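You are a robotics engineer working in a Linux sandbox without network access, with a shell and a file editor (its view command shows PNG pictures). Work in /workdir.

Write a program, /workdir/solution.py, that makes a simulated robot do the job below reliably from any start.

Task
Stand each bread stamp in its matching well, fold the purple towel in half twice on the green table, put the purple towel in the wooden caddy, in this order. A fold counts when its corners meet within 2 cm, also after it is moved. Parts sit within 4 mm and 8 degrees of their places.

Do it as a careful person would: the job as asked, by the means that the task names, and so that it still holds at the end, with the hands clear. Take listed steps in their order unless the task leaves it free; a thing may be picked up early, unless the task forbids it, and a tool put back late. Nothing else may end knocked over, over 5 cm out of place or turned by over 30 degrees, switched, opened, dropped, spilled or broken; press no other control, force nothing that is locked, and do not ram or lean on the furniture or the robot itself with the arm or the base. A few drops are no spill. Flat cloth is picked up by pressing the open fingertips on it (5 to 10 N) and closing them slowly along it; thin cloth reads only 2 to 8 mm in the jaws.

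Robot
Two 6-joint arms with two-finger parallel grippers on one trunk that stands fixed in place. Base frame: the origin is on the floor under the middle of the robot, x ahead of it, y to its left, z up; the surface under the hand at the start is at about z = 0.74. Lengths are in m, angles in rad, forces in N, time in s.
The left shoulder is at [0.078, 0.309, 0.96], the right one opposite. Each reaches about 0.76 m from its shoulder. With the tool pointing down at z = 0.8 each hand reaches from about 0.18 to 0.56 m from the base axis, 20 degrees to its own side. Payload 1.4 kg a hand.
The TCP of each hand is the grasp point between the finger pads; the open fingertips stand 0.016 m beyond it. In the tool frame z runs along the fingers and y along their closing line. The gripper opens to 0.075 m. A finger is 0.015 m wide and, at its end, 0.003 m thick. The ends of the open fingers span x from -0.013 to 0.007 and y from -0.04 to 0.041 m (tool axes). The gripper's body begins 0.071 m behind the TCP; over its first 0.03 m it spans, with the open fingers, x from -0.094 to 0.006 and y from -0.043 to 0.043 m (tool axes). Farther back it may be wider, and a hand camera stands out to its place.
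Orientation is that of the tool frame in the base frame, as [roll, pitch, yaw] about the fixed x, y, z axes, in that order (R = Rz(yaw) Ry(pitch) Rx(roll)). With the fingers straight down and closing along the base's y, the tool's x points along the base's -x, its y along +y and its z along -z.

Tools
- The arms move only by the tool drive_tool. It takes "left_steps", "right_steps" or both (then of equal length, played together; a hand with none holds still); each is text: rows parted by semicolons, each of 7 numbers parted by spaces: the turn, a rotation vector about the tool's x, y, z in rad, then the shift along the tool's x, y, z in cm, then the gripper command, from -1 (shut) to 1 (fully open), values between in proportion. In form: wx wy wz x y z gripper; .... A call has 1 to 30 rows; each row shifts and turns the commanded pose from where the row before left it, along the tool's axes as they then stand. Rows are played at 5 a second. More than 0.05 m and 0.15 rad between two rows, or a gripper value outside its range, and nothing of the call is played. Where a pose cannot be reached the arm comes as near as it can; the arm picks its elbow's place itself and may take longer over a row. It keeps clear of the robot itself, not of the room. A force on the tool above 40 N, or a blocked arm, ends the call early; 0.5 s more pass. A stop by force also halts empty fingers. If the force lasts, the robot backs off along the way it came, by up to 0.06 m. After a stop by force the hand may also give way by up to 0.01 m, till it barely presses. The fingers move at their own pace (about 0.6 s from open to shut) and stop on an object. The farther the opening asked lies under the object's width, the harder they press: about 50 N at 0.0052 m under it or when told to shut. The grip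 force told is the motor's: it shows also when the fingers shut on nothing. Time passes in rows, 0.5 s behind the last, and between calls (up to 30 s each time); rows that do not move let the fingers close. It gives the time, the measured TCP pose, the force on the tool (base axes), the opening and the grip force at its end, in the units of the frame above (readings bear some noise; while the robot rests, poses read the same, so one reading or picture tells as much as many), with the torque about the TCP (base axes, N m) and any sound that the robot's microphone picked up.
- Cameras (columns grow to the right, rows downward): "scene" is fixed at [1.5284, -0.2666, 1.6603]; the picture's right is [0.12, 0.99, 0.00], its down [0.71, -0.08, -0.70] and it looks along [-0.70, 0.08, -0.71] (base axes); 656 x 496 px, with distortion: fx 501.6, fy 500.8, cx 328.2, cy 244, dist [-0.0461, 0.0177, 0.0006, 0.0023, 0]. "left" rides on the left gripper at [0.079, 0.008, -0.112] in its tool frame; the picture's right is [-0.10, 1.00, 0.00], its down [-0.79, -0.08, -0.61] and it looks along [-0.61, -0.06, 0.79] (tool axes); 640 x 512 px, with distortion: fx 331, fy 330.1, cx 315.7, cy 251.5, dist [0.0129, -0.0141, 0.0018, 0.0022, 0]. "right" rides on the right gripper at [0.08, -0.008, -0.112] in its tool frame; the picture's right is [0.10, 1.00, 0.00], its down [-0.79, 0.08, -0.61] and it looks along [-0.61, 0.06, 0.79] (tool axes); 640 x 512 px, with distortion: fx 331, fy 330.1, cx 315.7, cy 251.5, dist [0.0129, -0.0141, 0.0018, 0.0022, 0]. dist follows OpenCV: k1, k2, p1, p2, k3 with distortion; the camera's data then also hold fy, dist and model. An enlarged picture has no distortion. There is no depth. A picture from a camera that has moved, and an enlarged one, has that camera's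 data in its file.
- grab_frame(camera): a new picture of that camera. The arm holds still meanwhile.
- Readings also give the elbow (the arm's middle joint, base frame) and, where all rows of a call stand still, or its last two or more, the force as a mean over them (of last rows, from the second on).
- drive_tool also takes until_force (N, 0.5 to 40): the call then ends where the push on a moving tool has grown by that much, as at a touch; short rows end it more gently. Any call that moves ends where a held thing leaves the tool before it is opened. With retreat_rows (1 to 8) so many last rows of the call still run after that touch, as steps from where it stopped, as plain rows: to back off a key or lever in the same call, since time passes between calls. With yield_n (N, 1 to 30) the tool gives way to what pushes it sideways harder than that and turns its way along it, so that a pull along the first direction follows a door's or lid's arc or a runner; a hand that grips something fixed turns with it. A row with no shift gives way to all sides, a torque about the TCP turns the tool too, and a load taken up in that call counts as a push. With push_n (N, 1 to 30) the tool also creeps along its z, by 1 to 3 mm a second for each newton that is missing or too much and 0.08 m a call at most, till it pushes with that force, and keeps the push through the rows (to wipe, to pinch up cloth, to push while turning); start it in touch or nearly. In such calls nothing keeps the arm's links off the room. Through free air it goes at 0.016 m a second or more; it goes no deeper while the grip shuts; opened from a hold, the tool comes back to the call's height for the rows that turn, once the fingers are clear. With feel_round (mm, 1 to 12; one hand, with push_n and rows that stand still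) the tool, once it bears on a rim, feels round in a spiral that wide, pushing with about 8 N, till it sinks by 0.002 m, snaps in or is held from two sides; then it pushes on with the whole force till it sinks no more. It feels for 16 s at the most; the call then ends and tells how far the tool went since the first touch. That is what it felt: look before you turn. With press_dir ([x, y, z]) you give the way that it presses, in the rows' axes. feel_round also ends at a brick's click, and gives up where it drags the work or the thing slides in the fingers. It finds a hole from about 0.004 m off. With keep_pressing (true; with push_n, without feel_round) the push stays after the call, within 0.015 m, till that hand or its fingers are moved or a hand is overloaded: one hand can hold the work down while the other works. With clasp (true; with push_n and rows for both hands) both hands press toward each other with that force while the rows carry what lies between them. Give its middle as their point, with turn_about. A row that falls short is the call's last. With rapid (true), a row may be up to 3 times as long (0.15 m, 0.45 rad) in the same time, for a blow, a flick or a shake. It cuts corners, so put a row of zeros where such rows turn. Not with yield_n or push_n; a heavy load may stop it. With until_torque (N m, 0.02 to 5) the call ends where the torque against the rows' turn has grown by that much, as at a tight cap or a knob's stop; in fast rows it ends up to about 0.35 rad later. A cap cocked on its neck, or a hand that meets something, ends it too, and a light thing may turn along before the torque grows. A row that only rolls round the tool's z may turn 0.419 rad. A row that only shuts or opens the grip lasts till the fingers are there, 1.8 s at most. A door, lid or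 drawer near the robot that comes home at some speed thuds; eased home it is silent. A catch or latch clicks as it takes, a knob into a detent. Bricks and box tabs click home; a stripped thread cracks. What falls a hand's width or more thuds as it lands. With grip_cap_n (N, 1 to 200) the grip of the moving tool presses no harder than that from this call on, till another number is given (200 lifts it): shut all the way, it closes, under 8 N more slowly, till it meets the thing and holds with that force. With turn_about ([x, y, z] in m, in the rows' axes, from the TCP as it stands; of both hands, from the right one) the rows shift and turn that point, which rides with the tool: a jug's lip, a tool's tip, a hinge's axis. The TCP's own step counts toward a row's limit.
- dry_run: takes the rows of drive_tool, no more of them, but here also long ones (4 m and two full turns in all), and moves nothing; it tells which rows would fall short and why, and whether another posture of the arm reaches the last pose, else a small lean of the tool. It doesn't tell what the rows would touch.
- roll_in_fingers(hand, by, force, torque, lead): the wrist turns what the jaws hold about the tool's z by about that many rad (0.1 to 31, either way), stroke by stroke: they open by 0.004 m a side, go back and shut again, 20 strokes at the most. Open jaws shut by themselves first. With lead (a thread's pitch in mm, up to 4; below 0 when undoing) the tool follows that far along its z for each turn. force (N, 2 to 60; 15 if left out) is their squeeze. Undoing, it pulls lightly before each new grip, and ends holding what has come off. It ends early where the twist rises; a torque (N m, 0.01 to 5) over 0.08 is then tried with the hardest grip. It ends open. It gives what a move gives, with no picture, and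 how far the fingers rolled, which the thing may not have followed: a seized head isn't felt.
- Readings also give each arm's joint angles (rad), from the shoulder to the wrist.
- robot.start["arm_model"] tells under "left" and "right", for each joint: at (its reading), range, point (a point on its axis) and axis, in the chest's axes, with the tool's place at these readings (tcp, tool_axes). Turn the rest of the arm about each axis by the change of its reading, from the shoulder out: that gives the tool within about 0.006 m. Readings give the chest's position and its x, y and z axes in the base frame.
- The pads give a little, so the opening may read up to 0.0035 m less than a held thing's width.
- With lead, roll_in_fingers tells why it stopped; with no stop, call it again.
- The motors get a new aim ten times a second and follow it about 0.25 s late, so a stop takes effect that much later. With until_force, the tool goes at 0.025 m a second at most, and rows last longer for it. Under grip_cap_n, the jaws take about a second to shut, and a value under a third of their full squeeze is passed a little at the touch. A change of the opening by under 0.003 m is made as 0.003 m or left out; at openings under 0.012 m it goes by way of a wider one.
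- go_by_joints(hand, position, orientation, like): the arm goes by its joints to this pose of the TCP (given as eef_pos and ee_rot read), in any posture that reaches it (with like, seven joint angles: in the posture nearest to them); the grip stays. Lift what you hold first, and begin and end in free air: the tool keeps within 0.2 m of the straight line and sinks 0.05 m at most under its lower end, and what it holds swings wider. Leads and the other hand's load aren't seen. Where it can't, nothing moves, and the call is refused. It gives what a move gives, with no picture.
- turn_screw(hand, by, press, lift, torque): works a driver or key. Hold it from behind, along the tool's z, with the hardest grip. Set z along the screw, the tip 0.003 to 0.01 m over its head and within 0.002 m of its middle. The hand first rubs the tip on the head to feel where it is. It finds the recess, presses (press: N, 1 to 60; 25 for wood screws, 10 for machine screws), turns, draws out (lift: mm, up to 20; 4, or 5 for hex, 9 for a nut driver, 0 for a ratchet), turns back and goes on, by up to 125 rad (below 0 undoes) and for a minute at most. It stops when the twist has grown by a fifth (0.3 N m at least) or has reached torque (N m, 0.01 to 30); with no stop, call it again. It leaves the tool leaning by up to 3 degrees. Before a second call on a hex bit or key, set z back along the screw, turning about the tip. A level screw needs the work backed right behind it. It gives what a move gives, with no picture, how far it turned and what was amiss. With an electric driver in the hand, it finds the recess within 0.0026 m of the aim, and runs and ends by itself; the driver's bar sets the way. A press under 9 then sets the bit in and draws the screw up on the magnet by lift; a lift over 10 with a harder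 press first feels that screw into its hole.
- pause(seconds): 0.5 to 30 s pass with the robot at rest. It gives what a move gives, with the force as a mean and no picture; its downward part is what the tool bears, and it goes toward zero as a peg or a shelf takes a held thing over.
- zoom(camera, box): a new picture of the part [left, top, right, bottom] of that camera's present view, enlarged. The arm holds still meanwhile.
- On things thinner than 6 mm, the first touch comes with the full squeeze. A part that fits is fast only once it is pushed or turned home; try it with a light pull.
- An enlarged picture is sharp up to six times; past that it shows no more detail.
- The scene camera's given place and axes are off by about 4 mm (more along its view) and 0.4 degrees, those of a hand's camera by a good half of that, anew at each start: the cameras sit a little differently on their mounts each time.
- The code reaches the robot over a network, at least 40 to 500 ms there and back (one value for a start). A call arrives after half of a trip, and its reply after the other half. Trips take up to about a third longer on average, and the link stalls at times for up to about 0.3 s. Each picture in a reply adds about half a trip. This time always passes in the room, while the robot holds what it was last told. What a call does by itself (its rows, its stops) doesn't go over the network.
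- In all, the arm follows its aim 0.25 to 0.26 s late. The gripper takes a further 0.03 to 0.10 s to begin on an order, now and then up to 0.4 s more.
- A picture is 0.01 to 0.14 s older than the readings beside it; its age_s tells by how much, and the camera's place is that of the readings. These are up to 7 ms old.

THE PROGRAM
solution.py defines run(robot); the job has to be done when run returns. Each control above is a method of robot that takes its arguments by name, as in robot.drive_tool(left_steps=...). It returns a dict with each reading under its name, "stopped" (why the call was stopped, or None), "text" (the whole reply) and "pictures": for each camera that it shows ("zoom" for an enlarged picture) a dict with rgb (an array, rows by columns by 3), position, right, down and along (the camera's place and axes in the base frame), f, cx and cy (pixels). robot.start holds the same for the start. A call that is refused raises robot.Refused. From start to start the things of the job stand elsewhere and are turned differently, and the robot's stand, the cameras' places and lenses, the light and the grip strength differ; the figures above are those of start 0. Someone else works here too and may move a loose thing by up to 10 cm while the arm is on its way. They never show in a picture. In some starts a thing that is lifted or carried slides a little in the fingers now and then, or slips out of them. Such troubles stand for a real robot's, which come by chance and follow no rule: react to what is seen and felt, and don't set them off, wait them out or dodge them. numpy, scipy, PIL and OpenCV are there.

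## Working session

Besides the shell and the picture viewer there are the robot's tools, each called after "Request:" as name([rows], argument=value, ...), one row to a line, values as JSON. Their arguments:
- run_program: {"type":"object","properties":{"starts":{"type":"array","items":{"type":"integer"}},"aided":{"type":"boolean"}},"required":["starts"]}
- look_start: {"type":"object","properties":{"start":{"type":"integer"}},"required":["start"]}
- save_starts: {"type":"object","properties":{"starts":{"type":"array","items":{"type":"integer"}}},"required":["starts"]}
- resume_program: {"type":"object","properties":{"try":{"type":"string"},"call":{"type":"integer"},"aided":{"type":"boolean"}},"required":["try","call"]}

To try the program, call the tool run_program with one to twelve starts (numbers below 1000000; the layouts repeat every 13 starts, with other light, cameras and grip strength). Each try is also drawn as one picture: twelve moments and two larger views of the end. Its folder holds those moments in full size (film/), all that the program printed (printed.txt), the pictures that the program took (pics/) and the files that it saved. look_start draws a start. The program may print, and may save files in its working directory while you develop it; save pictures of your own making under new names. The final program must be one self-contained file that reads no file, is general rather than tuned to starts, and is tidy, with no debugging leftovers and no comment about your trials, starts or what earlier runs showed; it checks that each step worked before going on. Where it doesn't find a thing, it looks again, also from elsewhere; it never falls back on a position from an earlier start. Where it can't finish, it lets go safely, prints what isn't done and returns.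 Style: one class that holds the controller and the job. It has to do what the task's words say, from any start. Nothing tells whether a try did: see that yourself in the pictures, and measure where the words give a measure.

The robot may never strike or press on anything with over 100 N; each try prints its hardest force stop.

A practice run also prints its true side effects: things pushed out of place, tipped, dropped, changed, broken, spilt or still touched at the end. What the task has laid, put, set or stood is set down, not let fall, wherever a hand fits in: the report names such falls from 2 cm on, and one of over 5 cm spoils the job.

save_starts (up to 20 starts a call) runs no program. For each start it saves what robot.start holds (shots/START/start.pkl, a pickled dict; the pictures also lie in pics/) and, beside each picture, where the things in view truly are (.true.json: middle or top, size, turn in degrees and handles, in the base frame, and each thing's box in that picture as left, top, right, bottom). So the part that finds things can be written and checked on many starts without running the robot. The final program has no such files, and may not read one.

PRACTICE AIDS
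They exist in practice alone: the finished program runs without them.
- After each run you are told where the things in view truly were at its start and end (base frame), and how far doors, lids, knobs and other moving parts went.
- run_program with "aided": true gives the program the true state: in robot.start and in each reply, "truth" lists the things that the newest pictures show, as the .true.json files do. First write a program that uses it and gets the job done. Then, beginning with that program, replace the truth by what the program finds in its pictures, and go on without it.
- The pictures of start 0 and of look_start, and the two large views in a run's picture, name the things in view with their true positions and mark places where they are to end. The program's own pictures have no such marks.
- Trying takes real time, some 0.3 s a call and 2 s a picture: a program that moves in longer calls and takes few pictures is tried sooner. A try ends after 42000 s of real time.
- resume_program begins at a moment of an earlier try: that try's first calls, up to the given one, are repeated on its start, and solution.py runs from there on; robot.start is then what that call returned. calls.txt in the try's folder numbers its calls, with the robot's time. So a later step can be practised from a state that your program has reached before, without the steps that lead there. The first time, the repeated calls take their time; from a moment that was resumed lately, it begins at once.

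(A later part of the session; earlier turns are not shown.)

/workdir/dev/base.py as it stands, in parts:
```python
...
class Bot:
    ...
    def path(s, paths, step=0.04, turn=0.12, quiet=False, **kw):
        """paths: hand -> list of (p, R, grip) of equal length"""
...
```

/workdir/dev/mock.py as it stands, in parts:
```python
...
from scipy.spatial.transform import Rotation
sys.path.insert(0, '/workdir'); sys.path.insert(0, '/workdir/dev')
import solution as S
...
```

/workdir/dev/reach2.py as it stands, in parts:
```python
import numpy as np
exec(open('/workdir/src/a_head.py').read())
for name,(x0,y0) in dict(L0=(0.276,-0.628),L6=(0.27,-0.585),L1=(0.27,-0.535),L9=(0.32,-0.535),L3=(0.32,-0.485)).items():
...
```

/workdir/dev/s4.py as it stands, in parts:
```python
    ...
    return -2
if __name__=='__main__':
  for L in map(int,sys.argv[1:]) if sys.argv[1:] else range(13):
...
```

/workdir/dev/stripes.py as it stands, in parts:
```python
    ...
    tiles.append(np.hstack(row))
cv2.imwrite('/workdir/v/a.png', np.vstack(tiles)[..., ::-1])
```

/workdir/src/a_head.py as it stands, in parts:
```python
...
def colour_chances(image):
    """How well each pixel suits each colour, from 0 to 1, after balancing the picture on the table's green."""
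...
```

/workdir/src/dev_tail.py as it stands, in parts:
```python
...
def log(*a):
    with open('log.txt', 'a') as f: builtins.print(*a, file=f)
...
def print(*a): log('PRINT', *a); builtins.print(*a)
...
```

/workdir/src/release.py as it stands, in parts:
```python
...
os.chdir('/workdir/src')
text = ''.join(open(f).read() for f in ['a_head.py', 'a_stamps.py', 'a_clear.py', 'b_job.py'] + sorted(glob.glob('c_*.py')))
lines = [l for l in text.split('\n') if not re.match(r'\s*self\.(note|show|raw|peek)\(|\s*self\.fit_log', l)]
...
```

Request:
run_program(starts=[1003,1005,1006,1007])

```text
start 1003: the program ran to its end; ended at 430 s after 214 calls; force stops 0; side effects: none; picture: runs/135_start1003/film.png
truly, at the start (base frame, m): wooden caddy middle [0.47, 0.19, 0.755], turned 90.0 degrees; smallest bread stamp middle [0.493, 0.374, 0.796], turned -91.0 degrees; small bread stamp middle [0.628, 0.4, 0.796], turned 91.0 degrees; medium bread stamp middle [0.335, 0.413, 0.796], turned -56.0 degrees; large bread stamp middle [0.475, 0.545, 0.759], turned 2.0 degrees; largest bread stamp middle [0.557, 0.398, 0.796], turned 91.0 degrees; purple towel middle [0.407, -0.353, 0.736], its own corners [[0.596, -0.141, 0.741], [0.281, -0.103, 0.742], [0.254, -0.528, 0.69], [0.537, -0.535, 0.675]], 93% lying open; green table top [0.67, 0.07, 0.74], turned 90.0 degrees; wooden caddy top [0.47, 0.154, 0.748], turned 90.0 degrees; stamp board middle [0.493, 0.397, 0.745], turned 91.0 degrees; iron middle [0.43, 0.95, 0.935], turned 90.0 degrees; creased white napkin middle [0.128, 0.951, 0.86], its own corners [[0.282, 0.813, 0.86], [0.285, 1.075, 0.86], [-0.018, 1.083, 0.86], [-0.021, 0.821, 0.86]], 100% lying open
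truly, at the end (base frame, m): wooden caddy middle [0.47, 0.19, 0.755], turned 90.0 degrees; smallest bread stamp middle [0.587, 0.291, 0.794], turned -142.0 degrees; small bread stamp middle [0.54, 0.292, 0.794], turned 102.0 degrees; medium bread stamp middle [0.489, 0.291, 0.794], turned -102.0 degrees; large bread stamp middle [0.435, 0.508, 0.76], turned 40.0 degrees; largest bread stamp middle [0.367, 0.291, 0.794], turned 32.0 degrees; purple towel middle [0.407, -0.353, 0.736], its own corners [[0.596, -0.141, 0.741], [0.281, -0.103, 0.742], [0.254, -0.528, 0.69], [0.537, -0.535, 0.675]], 93% lying open; green table top [0.67, 0.07, 0.74], turned 90.0 degrees; wooden caddy top [0.47, 0.154, 0.748], turned 90.0 degrees; stamp board middle [0.493, 0.397, 0.745], turned 91.0 degrees
Looking again: the large stamp is not seen in the hand.
Looking again: the large stamp is not seen in the hand.
Looking again: the large stamp is not where it was.
Looking again: the large stamp is not where it was.
Stopped: not every stamp stands in its well.
Looking again: the large stamp is not where it was.
Looking again: the large stamp is not where it was.
Looking again: the large stamp is not where it was.
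Looking again: the large stamp is not seen in the hand.
Stopped: not every stamp stands in its well.
Looking again: the large stamp is not where it was.
Looking again: the large stamp is not where it was.
Looking again: the large stamp is not where it was.
Looking again: the large stamp is not where it was.
Stopped: not every stamp stands in its well.
Not done: standing the stamps in their wells, the towel's first fold, the towel's second fold, putting the towel in the caddy, the last check of the stamps.

start 1005: the program ran to its end; ended at 224 s after 127 calls; force stops 0; side effects: none; picture: runs/135_start1005/film.png
truly, at the start (base frame, m): wooden caddy middle [0.47, 0.19, 0.755], turned 90.0 degrees; smallest bread stamp middle [0.479, 0.393, 0.796], turned 92.0 degrees; small bread stamp middle [0.612, 0.428, 0.796], turned 101.0 degrees; medium bread stamp middle [0.341, 0.416, 0.796], turned -164.0 degrees; large bread stamp middle [0.418, 0.391, 0.796], turned 92.0 degrees; largest bread stamp middle [0.546, 0.395, 0.796], turned 92.0 degrees; purple towel middle [0.457, -0.304, 0.741], its own corners [[0.643, -0.087, 0.741], [0.329, -0.055, 0.742], [0.278, -0.513, 0.741], [0.593, -0.545, 0.74]], 100% lying open; green table top [0.67, 0.07, 0.74], turned 90.0 degrees; wooden caddy top [0.47, 0.154, 0.748], turned 90.0 degrees; stamp board middle [0.482, 0.393, 0.745], turned 92.0 degrees
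truly, at the end (base frame, m): wooden caddy middle [0.47, 0.19, 0.755], turned 90.0 degrees; smallest bread stamp middle [0.587, 0.291, 0.794], turned 42.0 degrees; small bread stamp middle [0.54, 0.29, 0.794], turned 110.0 degrees; medium bread stamp middle [0.489, 0.292, 0.794], turned 166.0 degrees; large bread stamp middle [0.432, 0.291, 0.794], turned 63.0 degrees; largest bread stamp middle [0.366, 0.291, 0.794], turned 132.0 degrees; purple towel middle [0.46, -0.224, 0.741], its own corners [[0.647, -0.007, 0.741], [0.332, 0.026, 0.742], [0.28, -0.432, 0.741], [0.594, -0.466, 0.741]], 100% lying open; green table top [0.67, 0.07, 0.74], turned 90.0 degrees; wooden caddy top [0.47, 0.154, 0.748], turned 90.0 degrees; stamp board middle [0.482, 0.393, 0.745], turned 92.0 degrees
Stopped: the towel is not where it was.
Stopped: the towel is not where it was.
Stopped: the towel is not where it was.
Not done: the towel's first fold, the towel's second fold, putting the towel in the caddy, the last check of the stamps.

start 1006: the program ran to its end; ended at 264 s after 180 calls; force stops 0; side effects: none; picture: runs/135_start1006/film.png
truly, at the start (base frame, m): wooden caddy middle [0.52, 0.24, 0.755], turned 90.0 degrees; smallest bread stamp middle [0.541, 0.426, 0.796], turned -157.0 degrees; small bread stamp middle [0.774, 0.491, 0.755], turned -108.0 degrees; medium bread stamp middle [0.382, 0.438, 0.796], turned 47.0 degrees; large bread stamp middle [0.475, 0.438, 0.796], turned -77.0 degrees; largest bread stamp middle [0.6, 0.453, 0.796], turned 92.0 degrees; purple towel middle [0.512, -0.275, 0.74], its own corners [[0.678, -0.043, 0.741], [0.361, -0.037, 0.742], [0.351, -0.497, 0.734], [0.667, -0.501, 0.73]], 100% lying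 open; green table top [0.72, 0.12, 0.74], turned 90.0 degrees; wooden caddy top [0.52, 0.204, 0.748], turned 90.0 degrees; stamp board middle [0.536, 0.451, 0.745], turned 92.0 degrees
truly, at the end (base frame, m): wooden caddy middle [0.52, 0.24, 0.755], turned 90.0 degrees; smallest bread stamp middle [0.636, 0.341, 0.794], turned 132.0 degrees; small bread stamp middle [0.59, 0.341, 0.794], turned -52.0 degrees; medium bread stamp middle [0.538, 0.341, 0.794], turned 58.0 degrees; large bread stamp middle [0.482, 0.341, 0.794], turned -95.0 degrees; largest bread stamp middle [0.416, 0.34, 0.794], turned 22.0 degrees; purple towel middle [0.419, -0.268, 0.742], its own corners [[0.35, -0.031, 0.741], [0.342, -0.035, 0.744], [0.346, -0.496, 0.742], [0.347, -0.49, 0.741]], 52% lying open; green table top [0.72, 0.12, 0.74], turned 90.0 degrees; wooden caddy top [0.52, 0.204, 0.748], turned 90.0 degrees; stamp board middle [0.536, 0.451, 0.745], turned 92.0 degrees
truly, parts that move: noodle machine crank turns from 0 (shut) to 360 (open) degrees: -0 at the start, -0 to -0 on the way, -0 at the end
Stopped: the towel is not seen.
Stopped: the towel is not seen.
Stopped: the towel is not seen.
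Not done: the towel's second fold, putting the towel in the caddy, the last check of the stamps.

start 1007: the program ran to its end; ended at 385 s after 219 calls; force stops 0; side effects: none; picture: runs/135_start1007/film.png
truly, at the start (base frame, m): wooden caddy middle [0.47, 0.14, 0.755], turned 90.0 degrees; smallest bread stamp middle [0.487, 0.35, 0.796], turned 90.0 degrees; small bread stamp middle [0.73, 0.277, 0.756], turned -111.0 degrees; medium bread stamp middle [0.34, 0.487, 0.757], turned -13.0 degrees; large bread stamp middle [0.426, 0.35, 0.796], turned 90.0 degrees; largest bread stamp middle [0.586, 0.412, 0.791], turned -72.0 degrees; purple towel middle [0.465, -0.375, 0.74], its own corners [[0.679, -0.186, 0.741], [0.371, -0.11, 0.742], [0.259, -0.558, 0.741], [0.566, -0.596, 0.693]], 100% lying open; green table top [0.67, 0.02, 0.74], turned 90.0 degrees; wooden caddy top [0.47, 0.104, 0.748], turned 90.0 degrees; stamp board middle [0.49, 0.35, 0.745], turned 90.0 degrees
truly, at the end (base frame, m): wooden caddy middle [0.47, 0.14, 0.755], turned 90.0 degrees; smallest bread stamp middle [0.587, 0.241, 0.794], turned 80.0 degrees; small bread stamp middle [0.54, 0.241, 0.794], turned 146.0 degrees; medium bread stamp middle [0.488, 0.24, 0.794], turned -113.0 degrees; large bread stamp middle [0.431, 0.242, 0.794], turned 60.0 degrees; largest bread stamp middle [0.367, 0.242, 0.794], turned -73.0 degrees; purple towel middle [0.471, 0.104, 0.753], its own corners [[0.375, 0.008, 0.749], [0.376, 0.022, 0.751], [0.371, 0.015, 0.752], [0.376, 0.012, 0.754]], 26% lying open; green table top [0.67, 0.02, 0.74], turned 90.0 degrees; wooden caddy top [0.47, 0.104, 0.748], turned 90.0 degrees; stamp board middle [0.49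, 0.35, 0.745], turned 90.0 degrees
truly, parts that move: iron heat dial turns from 0 (shut) to 270 (open) degrees: 0 at the start, 0 to 0 on the way, 0 at the end; noodle machine crank turns from 0 (shut) to 360 (open) degrees: -0 at the start, -0 to -0 on the way, -0 at the end
Looking again: the small stamp sits badly in the hand.
Done.
```

```bash
cd /workdir; cut -c1-170 runs/135_start1003/log.txt | sed -n 1,110p
```

```text
===== calibrate 0 t 0.0 real 0
CAL [0.4728 0.1904 0.74  ] 0.007957162364545156 [ 0.2728 -0.5336  0.74  ] chi 0.43
===== stand_stamps 20 t 34.8 real 63
  note #21 caddy_share 0.8691 moved [ 0.0001 -0.0002  0.    ] shift [0 0] score 0.7103999853134155
  note #23 caddy 0.8912 count 606 values [ 0.0077 -0.0008 -0.0016  0.0005  0.0019  0.001 ]
  note #23 kind 0 score 0.496 seated 0.0304 off [ 0.0051  0.0034 -0.0029]
  note #23 kind 4 score 0.4745 seated 0.0079 off [ 0.0048  0.0044 -0.0015]
  note #23 kind 3 score 0.3582 seated 0.0378 off [ 0.003   0.0049 -0.002 ]
  note #23 kind 2 score 0.8989 seated 0.0837 off [ 0.0033  0.0036 -0.0052]
  note #23 kind 1 score 0.9731 seated 0.0509 off [ 0.0002  0.0018 -0.0047]
TAKE #23 4 cost 0.01 0.066 az 53 tilt 19
  note #23 routes 1 lack -0.006
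  note #25 seen 0.7125 count 57 shift [ 0.001   0.0036 -0.0016] way [-0.0013 -0.0095  1.    ]
  note #31 held 0.4909 first 0.4909 count 54
  note #31 routes 1 lack -0.006
  note #33 held 0.6493 first 0.6493 count 87
  note #33 caddy 0.866 count 336 values [ 0.0074  0.0084  0.0002  0.001   0.0014 -0.0001]
  note #33 fix [-0.0004 -0.0033 -0.0136] spin [-0.003  -0.0297  0.0001]
  note #38 over [ 0.0006  0.     -0.0015]
  note #40 caddy 0.8938 count 345 values [0.0144 0.0097 0.0007 0.0017 0.0008 0.0006]
  note #40 left 0.7667 count 69 values [ 0.0004 -0.0007 -0.0012  0.0031  0.0104 -0.0002] well [-0.0001 -0.0005 -0.0012]
TAKE #40 3 cost 0.15 0.066 az 23 tilt 31
  note #40 routes 1 lack -0.006
  note #42 seen 0.9429 count 99 shift [ 0.0017 -0.0002 -0.0003] way [-0.0019 -0.0043  1.    ]
  note #47 held 0.6181 first 0.6181 count 89
  note #47 routes 4 lack -0.0007
  note #49 held 0.5965 first 0.5965 count 68
  note #49 caddy 0.9018 count 395 values [0.0083 0.0041 0.0026 0.0007 0.0014 0.0008]
  note #49 fix [ 0.0035 -0.0024 -0.0146] spin [ 0.001  -0.0118 -0.0006]
  note #54 over [0.0006 0.0004 0.0005]
  note #56 caddy 0.8844 count 413 values [0.0098 0.0056 0.0035 0.0009 0.0012 0.0005]
  note #56 left 0.7412 count 63 values [-0.0021 -0.0005  0.0008  0.0248 -0.0197  0.0002] well [-0.0011  0.0007  0.0008]
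TAKE #56 2 cost 0.01 0.066 az 70 tilt 19
  note #56 routes 1 lack -0.006
  note #58 seen 0.9412 count 96 shift [-0.0008  0.0048 -0.001 ] way [ 0.0051 -0.0126  0.9999]
  note #63 held 0.625 first 0.625 count 90
  note #63 routes 1 lack -0.006
  note #65 held 0.7103 first 0.7103 count 76
  note #65 caddy 0.9187 count 452 values [ 0.0083  0.0036 -0.0017  0.0006  0.0007  0.0017]
  note #65 fix [ 0.0006 -0.0031 -0.0142] spin [ 0.0482 -0.0294 -0.0167]
  note #68 over [-0.0005  0.0007 -0.0002]
  note #70 caddy 0.8925 count 473 values [0.0078 0.0041 0.0001 0.0001 0.0003 0.0016]
  note #70 left 0.85 count 68 values [-0.0015 -0.001   0.0012  0.0066 -0.0273  0.0002] well [-0.0001 -0.0007  0.0012]
TAKE #70 0 cost 0.03 0.066 az -21 tilt 21
  note #70 routes 1 lack -0.006
  note #72 seen 0.8609 count 99 shift [ 0.0016  0.002  -0.0013] way [-0.0013 -0.0066  1.    ]
  note #78 held 0.5617 first 0.5617 count 91
  note #78 routes 3 lack -0.005
  note #80 held 0.6582 first 0.6582 count 104
  note #80 caddy 0.5995 count 437 values [-0.0022  0.0047 -0.0004  0.0004  0.0007  0.0001]
  note #80 fix [-0.0012 -0.0028 -0.0145] spin [ 0.0062 -0.0221 -0.0027]
  note #83 over [ 0.0001 -0.0002 -0.0006]
  note #85 caddy 0.6034 count 467 values [-0.0041  0.0002  0.0019  0.001  -0.0004 -0.0003]
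  note #85 left 0.8361 count 102 values [-0.      0.0007  0.0001 -0.0202 -0.0005  0.0007] well [-0.     -0.0003  0.0001]
TAKE #85 1 cost 0.31 0.066 az 94 tilt 18
  note #85 routes 1 lack -0.006
  note #88 seen 0.959 count 117 shift [-0.      0.0014  0.003 ] way [-0.0728  0.9833 -0.1667]
  note #93 routes 1 lack -0.0081
  note #96 over [0.001  0.0004 0.0026]
  note #98 left 0.918 count 112 values [-0.0002 -0.0022 -0.0004  0.0186  0.0127  0.0003] well [-0.0041  0.206   0.0211]
TAKE #98 1 cost 0.96 0.066 az -55 tilt 40
  note #98 routes 1 lack -0.006
  note #101 seen 0.4811 count 51 shift [-0.0006 -0.002  -0.0004] way [-0.5628  0.807  -0.1788]
  note #107 held 0.1957 first 0.0 count 11
PRINT Looking again: the large stamp is not seen in the hand.
  note #108 held 0.0 first 0.0 count 11
  note #108 routes 1 lack -0.0139
  note #112 over [-0.0016 -0.0001 -0.0002]
  note #114 left 0.4091 count 45 values [-0.0008 -0.0012  0.0009  0.0147  0.0193  0.0396] well [0.0253 0.1782 0.0192]
  note #116 caddy_share 0.8191 moved [ 0.0003 -0.0002  0.    ] shift [0 2] score 0.6211000084877014
  note #118 caddy 0.8199 count 396 values [ 0.0052  0.0012 -0.0025  0.0003  0.0016  0.0005]
  note #118 kind 0 score 0.0249 seated 0.6364 off [ 0.0004  0.0004 -0.0013]
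  note #118 kind 4 score 0.0094 seated 0.7013 off [ 0.0012 -0.0008 -0.0012]
  note #118 kind 3 score 0.0555 seated 1.1163 off [ 0.0008  0.0012 -0.0011]
  note #118 kind 2 score 0.1146 seated 1.0961 off [ 0.0005  0.0004 -0.0012]
  note #118 kind 1 score 0.5086 seated 0.0408 off [ 0.0025 -0.0005 -0.0032]
TAKE #118 1 cost 0.48 0.066 az -52 tilt 46
  note #118 routes 1 lack -0.006
  note #120 seen 0.3725 count 38 shift [ 0.0002 -0.0003 -0.0011] way [-0.6047  0.7759 -0.1798]
  note #126 held 0.0 first 0.0 count 6
PRINT Looking again: the large stamp is not seen in the hand.
  note #127 held 0.0 first 0.0 count 7
  note #127 routes 1 lack -0.018
  note #130 over [ 0.0022  0.0007 -0.0003]
  note #132 left 0.3878 count 38 values [-0.003  -0.0023 -0.0001  0.027   0.0231  0.0101] well [0.0272 0.178  0.0173]
  note #134 caddy_share 0.8272 moved [ 0.0003 -0.0002  0.    ] shift [0 2] score 0.6147000193595886
  note #136 caddy 0.8402 count 405 values [ 0.006   0.0032 -0.0015  0.001   0.0015  0.0008]
  note #136 kind 0 score 0.0252 seated 0.5936 off [ 0.0006  0.0003 -0.0011]
  note #136 kind 4 score 0.0092 seated 0.7003 off [ 0.0011 -0.0006 -0.0011]
  note #136 kind 3 score 0.0424 seated 1.1175 off [ 0.0007  0.0009 -0.0011]
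  note #136 kind 2 score 0.0899 seated 1.1795 off [ 0.0005  0.0002 -0.0011]
  note #136 kind 1 score 0.5332 seated 0.0382 off [ 0.0002  0.0026 -0.0043]
TAKE #136 1 cost 0.44 0.066 az -51 tilt 49
  note #136 routes 1 lack -0.006
  note #138 seen 0.3093 count 30 shift [-0.0004 -0.0003 -0.0023] way [-0.6168  0.7659 -0.1816]
PRINT Looking again: the large stamp is not where it was.
  note #140 caddy_share 0.8287 moved [ 0.0003 -0.0002  0.    ] shift [0 2] score 0.6173999905586243
  note #142 caddy 0.8527 count 411 values [0.006  0.0028 0.0002 0.0011 0.0008 0.0001]
  note #142 kind 0 score 0.0233 seated 0.6861 off [ 0.0006  0.0003 -0.0012]
  note #142 kind 4 score 0.0101 seated 0.7209 off [ 0.001  -0.0007 -0.0013]
  note #142 kind 3 score 0.0506 seated 1.0378 off [ 0.0007  0.0011 -0.0009]
  note #142 kind 2 score 0.0913 seated 1.2547 off [ 0.0008  0.0002 -0.0011]
  note #142 kind 1 score 0.5747 seated 0.022 off [ 0.0003 -0.0004 -0.0009]
TAKE #142 1 cost 0.44 0.066 az -51 tilt 49
  note #142 routes 1 lack -0.006
  note #144 seen 0.2959 count 29 shift [-0.0009 -0.0002 -0.0032] way [-0.6176  0.7654 -0.1807]
PRINT Looking again: the large stamp is not where it was.
PRINT Stopped: not every stamp stands in its well.
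  note #149 caddy_share 0.8308 moved [ 0.0003 -0.0002  0.    ] shift [0 2] score 0.6251999735832214
  note #151 caddy 0.8274 count 398 values [ 0.0054  0.0029 -0.0017  0.001   0.0013  0.0007]
```

View /workdir/runs/135_start1003/film.png

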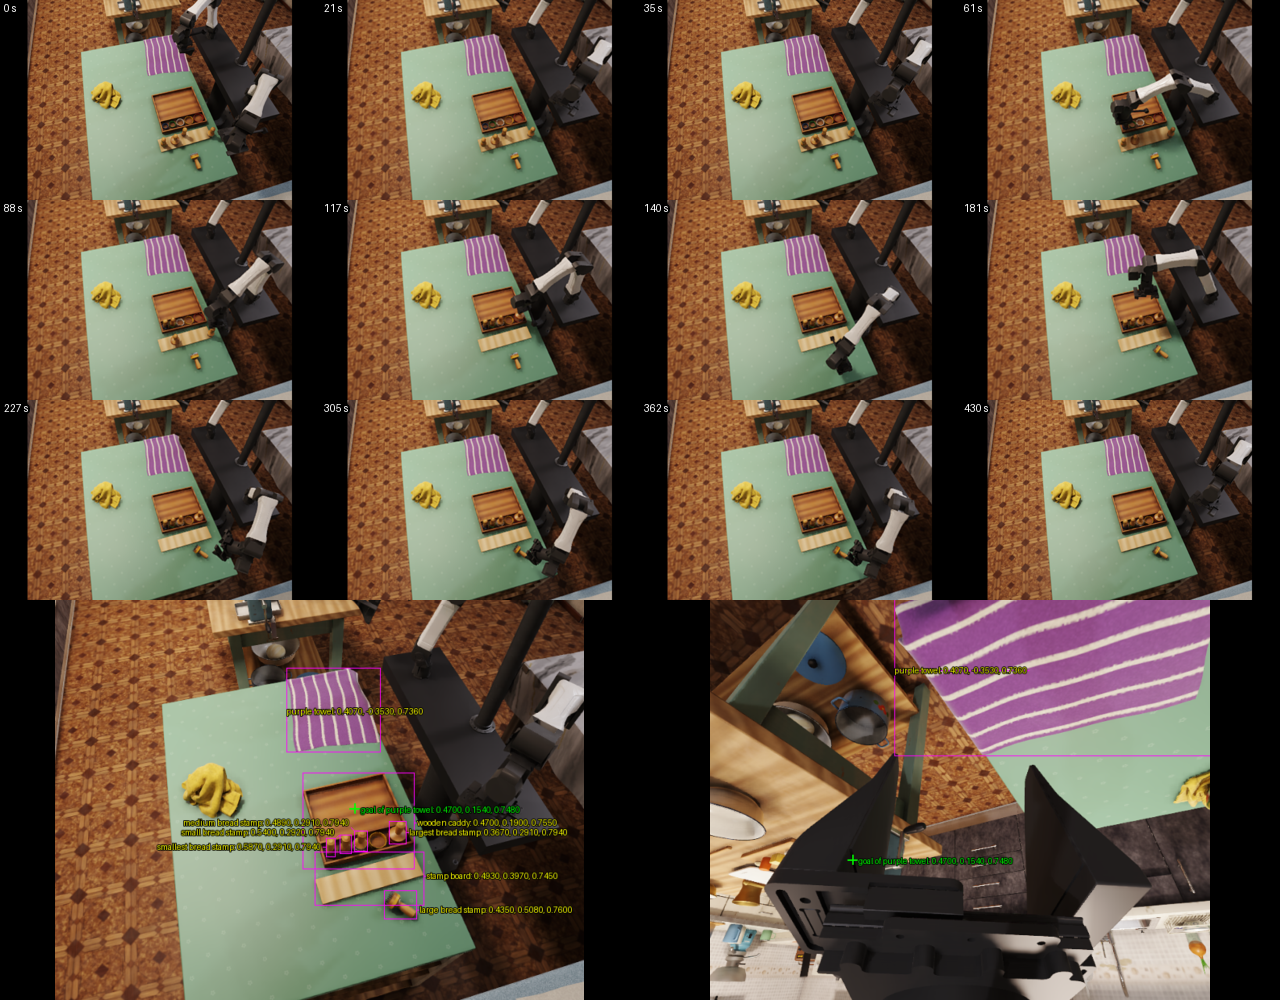

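```bash
cd /workdir; ls runs/135_start1003/*.view | tr '\n' ' ' | sed 's#runs/135_start1003/##g'; ls dev; cat > dev/views.py <<'E'
"""python dev/views.py run cols scale n n n : pictures of saved views with the strongest colour beside them"""
import sys, glob, pickle, numpy as np, cv2
sys.path.insert(0, '/workdir/dev')
from types import SimpleNamespace as Record
src = ''.join(open('/workdir/src/' + f).read() for f in ['a_head.py', 'a_stamps.py', 'a_clear.py'])
exec(src)
PAL = np.uint8([[255,0,0],[255,255,0],[255,255,255],[0,160,0],[0,0,255],[190,120,50],[130,220,170],[250,220,170],[70,70,70],[200,0,200]])
def load(run, n):
    d = pickle.load(open(glob.glob('/workdir/runs/%s/%03d_*.view' % (run, int(n)))[0], 'rb'))
    v = d['view']; v.image = v.rgb.astype(np.float32); v.chance = colour_chances(v.image); return d, v
if __name__ == '__main__':
    run, cols, scale = sys.argv[1], int(sys.argv[2]), float(sys.argv[3]); tiles = []
    for n in sys.argv[4:]:
        d, v = load(run, n); c = v.chance[:10]
        for im in (v.rgb, np.uint8(PAL[c.argmax(0)] * c.max(0)[..., None].clip(0, 1))):
            im = cv2.resize(im, (int(640 * scale), int(512 * scale)), interpolation=cv2.INTER_AREA).copy(); cv2.putText(im, n, (4, 16), 0, 0.5, (255, 255, 0)); tiles.append(im)
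    while len(tiles) % cols: tiles.append(tiles[0] * 0)
    cv2.imwrite('/workdir/v/a.png', np.vstack([np.hstack(tiles[i:i + cols]) for i in range(0, len(tiles), cols)])[..., ::-1])
E
python dev/views.py 135_start1003 4 0.6 101 107 120 126
```

```text
002_scene.view 003_scene.view 004_right.view 006_right.view 008_right.view 010_right.view 012_left.view 014_left.view 016_left.view 018_left.view 020_scene.view 021_scene.view 023_left.view 025_left.view 031_left.view 033_left.view 040_left.view 042_left.view 047_left.view 049_left.view 056_left.view 058_left.view 063_left.view 065_left.view 070_left.view 072_left.view 078_left.view 080_left.view 085_left.view 088_left.view 098_left.view 101_left.view 107_left.view 108_left.view 114_left.view 116_scene.view 118_left.view 120_left.view 126_left.view 127_left.view 132_left.view 134_scene.view 136_left.view 138_left.view 140_scene.view 142_left.view 144_left.view 149_scene.view 151_left.view 153_left.view 155_scene.view 157_left.view 159_left.view 161_scene.view 163_left.view 165_left.view 167_scene.view 169_left.view 171_left.view 177_left.view 178_left.view 183_left.view 188_scene.view 190_left.view 192_left.view 194_scene.view 196_left.view 198_left.view 200_scene.view 202_left.view 204_left.view 206_scene.view 208_left.view 210_left.view a_head_old.py
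a_head_v2.py
b_job_old.py
b_job_v2.py
base.py
colours.pkl
data.py
draw.py
ends.py
f1.py
f2.py
f3.py
f4.py
f5.py
hang.py
k1.py
k10.py
k11.py
k12.py
k2.py
k3.py
k4.py
k5.py
k6.py
k7.py
k8.py
k9.py
kin0.py
lib.py
loop.py
m1.py
m10.py
m11.py
m2.py
m3.py
m4.py
m5.py
m6.py
m7.py
m8.py
m9.py
mock.py
mont.py
n1.py
n2.py
n3.py
poses.pkl
r5.py
r6.py
r7.py
r8.py
r9.py
reach2.py
s1.py
s2.py
s3.py
s4.py
s5.py
s6.py
s7.py
s8.py
sight.pkl
stripes.py
t_edge.py
util.py
v007.pkl
vis.py
```

View /workdir/v/a.png

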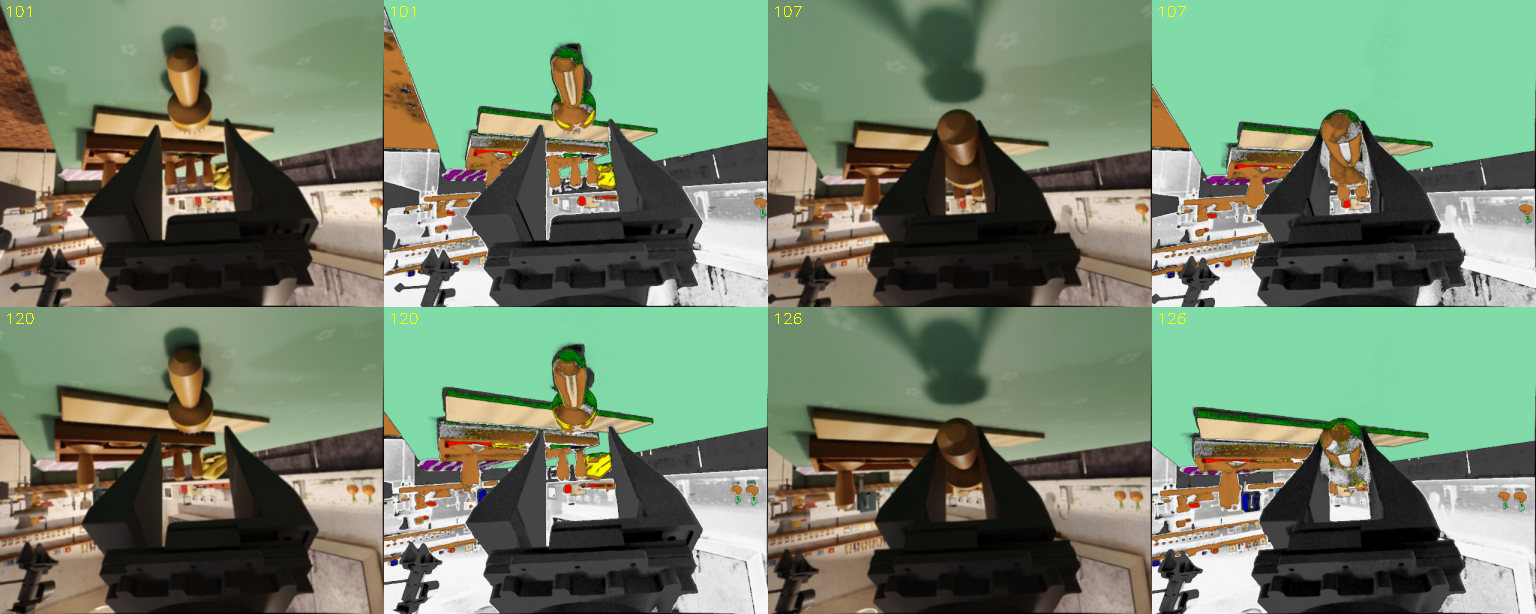

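```bash
cd /workdir; for n in 1005 1006; do echo == $n; sed -n '/fold_lengthwise/,$p' runs/135_start$n/log.txt | cut -c1-170; ls runs/135_start$n/*.view | tail -12 | tr '\n' ' ' | sed 's#runs/135_start100./##g'; done; grep -n -B12 -A25 'sits badly' runs/135_start1007/log.txt | cut -c1-150
```

```text
== 1005
===== fold_lengthwise 100 t 162.3 real 325
  note #101 lean 0.68
  note #101 slide [ 0.0994 -0.0092 -0.995 ] jaws [0.0924 0.9957 0.    ] shift [0.     0.0768 0.    ] angle 0
  note #101 routes 1 lack -0.006
  note #105 routes 1 lack -0.006
  note #107 lean 0.38
  note #109 shift [-0.006 -0.006  0.   ] score 0.9325000047683716
  note #110 shift [-0.019  0.005  0.   ] score 0.8934999704360962
PRINT Stopped: the towel is not where it was.
  note #114 lean 0.38
  note #116 shift [-0.006 -0.006  0.   ] score 0.9332000017166138
  note #117 shift [-0.019  0.005  0.   ] score 0.8916000127792358
PRINT Stopped: the towel is not where it was.
  note #121 lean 0.38
  note #123 shift [-0.005 -0.005  0.   ] score 0.9327999949455261
  note #124 shift [-0.019  0.005  0.   ] score 0.8924999833106995
PRINT Stopped: the towel is not where it was.
PRINT Not done: the towel's first fold, the towel's second fold, putting the towel in the caddy, the last check of the stamps.
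real 449.03386998176575
097_scene.view 099_left.view 101_scene.view 107_scene.view 109_left.view 110_right.view 114_scene.view 116_left.view 117_right.view 121_scene.view 123_left.view 124_right.view == 1006
===== fold_lengthwise 138 t 200.2 real 422
  note #139 lean 0.7
  note #139 slide [ 0.3894 -0.0041 -0.9211] jaws [0.0106 0.9999 0.    ] shift [0.     0.1087 0.    ] angle 0
  note #139 routes 1 lack -0.006
  note #143 routes 1 lack -0.006
  note #145 lean 0.4
  note #147 shift [-0.005 -0.004  0.   ] score 0.9293000102043152
  note #148 shift [-0.005  0.006  0.   ] score 0.9110999703407288
  note #149 misses [[-0.0002  0.0027  0.    ]
 [-0.0062 -0.0011  0.    ]]
  note #150 misses [[ 0.0008  0.0012  0.    ]
 [ 0.0011 -0.0003  0.    ]]
  note #152 w [0.0019 0.0022] grip [33.5 33.5]
  note #154 w [0.0019 0.0022] grip [33.5 33.7]
===== fold_across 157 t 241.0 real 567
  note #160 rough [ 0.4142 -0.4115  0.74  ] side [ 0.3292 -0.3718  0.74  ] hem [ 0.4013 -0.4045  0.74  ] edge [ 0.4013 -0.4777  0.74  ]
  note #160 length 0.465 breadth 0.1575 angle -0.0035 short 0.0907 aside -0.0066
  note #160 slide [ 0.  0. -1.] jaws [1. 0. 0.] shift [ 0.007  -0.0908  0.    ] angle -0.0035
  note #160 routes 1 lack -0.006
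  note #163 lack -0.0003
  note #164 routes 1 lack -0.006
PRINT Stopped: the towel is not seen.
PRINT Stopped: the towel is not seen.
PRINT Stopped: the towel is not seen.
PRINT Not done: the towel's second fold, putting the towel in the caddy, the last check of the stamps.
real 621.4559326171875
145_scene.view 147_left.view 148_right.view 157_scene.view 158_scene.view 160_right.view 166_scene.view 167_scene.view 171_scene.view 172_scene.view 176_scene.view 177_scene.view 53-  note #83 caddy 0.7057 count 271 values [-0.0177  0.0062  0.0178  0.0021 -0.0011 -0.0001]
54-  note #83 left 0.4504 count 59 values [-0.0006  0.0013  0.0001  0.0218 -0.0017 -0.0007] well [-0.0005  0.0024  0.0001]
55-TAKE #83 3 cost 1.58 0.018 az -24 tilt 46
56-  note #83 routes 1 lack -0.0024
57-  note #85 seen 0.8571 count 48 shift [-0.0013 -0.0029  0.0005] way [ 0.899 -0.431 -0.078]
58-  note #89 routes 2 lack -0.0031
59-  note #92 over [-0.0005  0.0009  0.    ]
60-  note #94 left 0.7778 count 35 values [ 0.0001  0.0007 -0.0011  0.0153  0.0194 -0.033 ] well [-0.1735  0.34    0.0113]
61-TAKE #94 3 cost 0.67 0.066 az -47 tilt -25
62-  note #94 routes 2 lack -0.0075
63-  note #96 seen 0.6466 count 86 shift [ 0.0057 -0.0043  0.001 ] way [ 0.6743 -0.7344 -0.0773]
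64-  note #102 held 0.5281 first 0.5281 count 94
65:PRINT Looking again: the small stamp sits badly in the hand.
66-  note #103 held 0.5251 first 0.5251 count 94
67-  note #103 routes 5 lack -0.006
68-  note #105 held 0.3051 first 0.3051 count 10
69-  note #105 fix [-0.0033  0.0004 -0.0121] spin [ 0.0015 -0.0242 -0.0055]
70-  note #107 over [ 0.0019  0.0004 -0.003 ]
71-  note #109 left 0.5794 count 62 values [-0.0012  0.0003 -0.0014  0.0039 -0.0107 -0.0002] well [-0.1114  0.2459 -0.0124]
72-  note #111 caddy_share 0.9359 moved [-0.0002  0.0001  0.    ] shift [0 0] score 0.7986000180244446
73-  note #113 caddy 0.9111 count 410 values [0.0083 0.0062 0.0024 0.001  0.0009 0.0011]
74-  note #113 kind 0 score 0.0461 seated 0.8632 off [ 0.0003  0.0016 -0.0004]
75-  note #113 kind 4 score 0.1117 seated 1.5402 off [ 0.0009  0.0005 -0.0009]
76-  note #113 kind 3 score 0.7262 seated 0.0602 off [-0.0049  0.0071 -0.0005]
77-  note #113 kind 2 score 0.1558 seated 1.1268 off [-0.0007 -0.0004 -0.0005]
78-  note #113 kind 1 score 0.0481 seated 1.1738 off [-0.0002  0.0007 -0.0005]
79-TAKE #113 3 cost 0.01 0.066 az 13 tilt 19
80-  note #113 routes 1 lack -0.006
81-  note #115 seen 0.9677 count 90 shift [-0.0008  0.006  -0.001 ] way [ 0.0063 -0.0161  0.9999]
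82-  note #120 held 0.6761 first 0.6761 count 96
83-  note #120 routes 1 lack -0.001
84-  note #122 held 0.5795 first 0.5795 count 51
85-  note #122 caddy 0.9101 count 344 values [-0.0031 -0.0027 -0.0041 -0.0006  0.0029  0.0002]
86-  note #122 fix [ 0.0013 -0.0032 -0.0159] spin [-0.0054  0.0366  0.0018]
87-  note #125 over [ 0.0001 -0.0003  0.0011]
88-  note #127 caddy 0.7854 count 333 values [-0.0041 -0.003  -0.0043 -0.0001  0.0035 -0.0011]
89-  note #127 left 0.6786 count 38 values [-0.0017  0.0006  0.0001  0.0012 -0.0241  0.0001] well [-0.0005  0.0007  0.0001]
90-  note #129 caddy_share 0.9319 moved [-0.0001  0.0001  0.    ] shift [0 0] score 0.7760000228881836
```

```bash
cd /workdir; python dev/views.py 135_start1006 4 0.55 157 158 166 167; cp v/a.png v/b.png; python dev/views.py 135_start1005 4 0.55 20 107 109 110; python - <<'E'
import cv2, numpy as np
cv2.imwrite('/workdir/v/a.png', np.vstack([cv2.imread('/workdir/v/a.png'), cv2.imread('/workdir/v/b.png')]))
E
head -3 runs/135_start1005/log.txt
```

```text
===== calibrate 0 t 0.0 real 0
CAL [0.4741 0.1917 0.74  ] 0.015382810543354919 [ 0.2741 -0.5303  0.74  ] chi 0.39
===== stand_stamps 20 t 38.3 real 68
```

View /workdir/v/a.png

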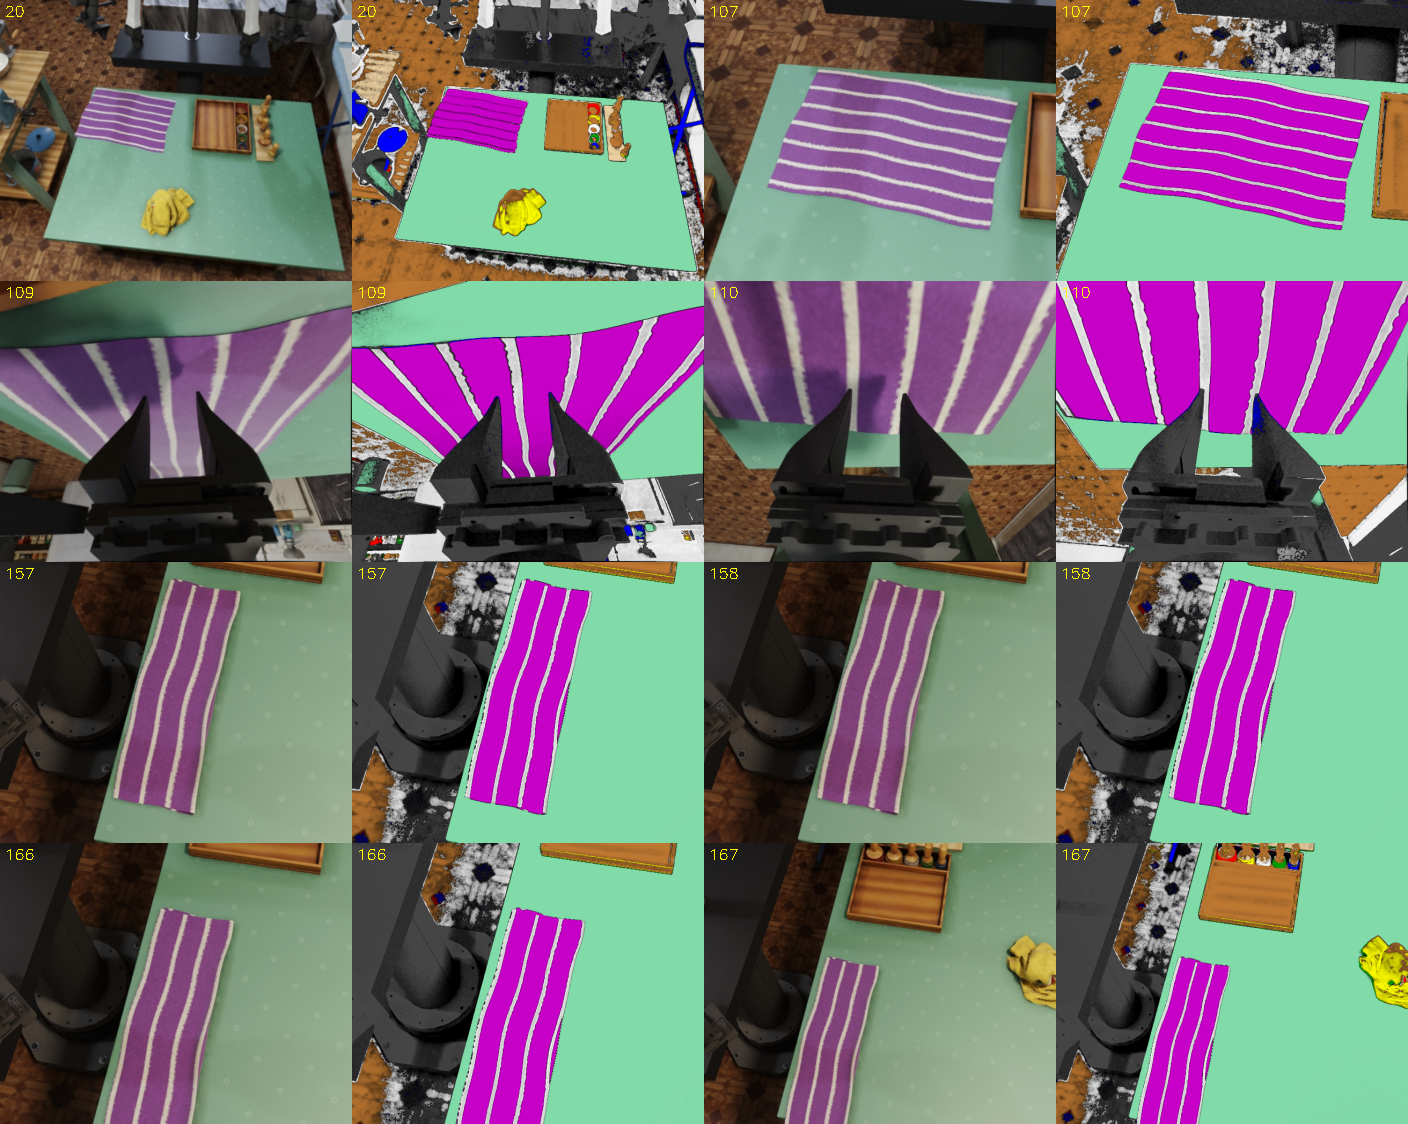

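Request:
save_starts(starts=[100,101,102,103,104,105,106,107,108,109,110,111,112,113,114,115,116,117,118,119])

```text
shots/100: start.pkl, pics/000_scene.true.json, pics/000_right.true.json, pics/000_left.true.json
shots/101: start.pkl, pics/000_scene.true.json, pics/000_right.true.json, pics/000_left.true.json
shots/102: start.pkl, pics/000_scene.true.json, pics/000_right.true.json, pics/000_left.true.json
shots/103: start.pkl, pics/000_scene.true.json, pics/000_right.true.json, pics/000_left.true.json
shots/104: start.pkl, pics/000_scene.true.json, pics/000_right.true.json, pics/000_left.true.json
shots/105: start.pkl, pics/000_scene.true.json, pics/000_right.true.json, pics/000_left.true.json
shots/106: start.pkl, pics/000_scene.true.json, pics/000_right.true.json, pics/000_left.true.json
shots/107: start.pkl, pics/000_scene.true.json, pics/000_right.true.json, pics/000_left.true.json
shots/108: start.pkl, pics/000_scene.true.json, pics/000_right.true.json, pics/000_left.true.json
shots/109: start.pkl, pics/000_scene.true.json, pics/000_right.true.json, pics/000_left.true.json
shots/110: start.pkl, pics/000_scene.true.json, pics/000_right.true.json, pics/000_left.true.json
shots/111: start.pkl, pics/000_scene.true.json, pics/000_right.true.json, pics/000_left.true.json
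shots/112: start.pkl, pics/000_scene.true.json, pics/000_right.true.json, pics/000_left.true.json
shots/113: start.pkl, pics/000_scene.true.json, pics/000_right.true.json, pics/000_left.true.json
shots/114: start.pkl, pics/000_scene.true.json, pics/000_right.true.json, pics/000_left.true.json
shots/115: start.pkl, pics/000_scene.true.json, pics/000_right.true.json, pics/000_left.true.json
shots/116: start.pkl, pics/000_scene.true.json, pics/000_right.true.json, pics/000_left.true.json
shots/117: start.pkl, pics/000_scene.true.json, pics/000_right.true.json, pics/000_left.true.json
shots/118: start.pkl, pics/000_scene.true.json, pics/000_right.true.json, pics/000_left.true.json
shots/119: start.pkl, pics/000_scene.true.json, pics/000_right.true.json, pics/000_left.true.json
```

```bash
cd /workdir; python - <<'E'
import sys; sys.argv=['x']; sys.path.insert(0,'dev')
from views import *
np.set_printoptions(precision=2, suppress=True, linewidth=150)
for n,pts in (('107',[(310,195),(300,215),(325,230),(310,260),(310,290),(310,160),(310,130),(100,100)]),('120',[(300,75),(295,90),(290,170),(335,170),(300,55),(340,130),(500,100)])):
    d,v=load('135_start1003',n)
    red, green, blue = cv2.split(np.log(v.image + 6)); tones = np.array([green, red - green, blue - green])
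    table = (tones[0] > 4.3) & (tones[1] < -0.1) & (abs(tones[2] + 0.2) < 0.25)
    print(n,'table',table.mean(),np.median(tones[:,table],axis=1))
    for x,y in pts: print((x,y),v.rgb[y,x],tones[:,y,x],v.chance[:,y,x])
E
```

```text
107 table 0.41318359375 [ 5.01 -0.2  -0.24]
(310, 195) [66 39 15] [ 3.81  0.47 -0.76] [0.01 0.47 0.06 0.03 0.   0.56 0.   0.04 0.   0.   0.56]
(300, 215) [120  79  43] [ 4.44  0.39 -0.55] [0.   0.01 0.06 0.   0.   0.94 0.   0.01 0.   0.   0.94]
(325, 230) [59 34 15] [ 3.69  0.49 -0.64] [0.02 0.24 0.41 0.04 0.   0.47 0.   0.   0.01 0.   0.47]
(310, 260) [120  76  40] [ 4.41  0.43 -0.58] [0.   0.01 0.02 0.   0.   0.97 0.   0.   0.   0.   0.97]
(310, 290) [88 54 30] [ 4.09  0.45 -0.51] [0.01 0.05 0.25 0.01 0.   0.77 0.   0.   0.01 0.   0.77]
(310, 160) [46 68 50] [ 4.3  -0.35 -0.28] [0.   0.   0.   0.01 0.   0.   0.99 0.   0.   0.   0.  ]
(310, 130) [44 66 47] [ 4.28 -0.36 -0.31] [0.   0.   0.   0.01 0.   0.   0.99 0.   0.   0.   0.  ]
(100, 100) [113 146 113] [ 5.02 -0.24 -0.24] [0. 0. 0. 0. 0. 0. 1. 0. 0. 0. 0.]
120 table 0.3137725830078125 [ 5.08 -0.17 -0.23]
(300, 75) [42 28 12] [ 3.53  0.34 -0.64] [0.02 0.07 0.21 0.47 0.01 0.11 0.   0.02 0.18 0.   0.56]
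(295, 90) [96 64 30] [ 4.25  0.38 -0.66] [0.   0.17 0.04 0.02 0.   0.53 0.   0.44 0.   0.   0.53]
(290, 170) [80 51 20] [ 4.04  0.41 -0.78] [0.   0.41 0.01 0.03 0.   0.44 0.   0.32 0.   0.   0.44]
(335, 170) [59 36 16] [ 3.74  0.44 -0.65] [0.02 0.23 0.49 0.09 0.   0.35 0.   0.03 0.02 0.   0.35]
(300, 55) [39 59 43] [ 4.17 -0.37 -0.28] [0.   0.   0.   0.02 0.   0.   0.98 0.   0.   0.   0.  ]
(340, 130) [19 20 12] [ 3.26 -0.04 -0.37] [0.   0.   0.   0.03 0.   0.   0.   0.   0.57 0.   0.  ]
(500, 100) [124 147 112] [ 5.03 -0.16 -0.26] [0. 0. 0. 0. 0. 0. 1. 0. 0. 0. 0.]
```

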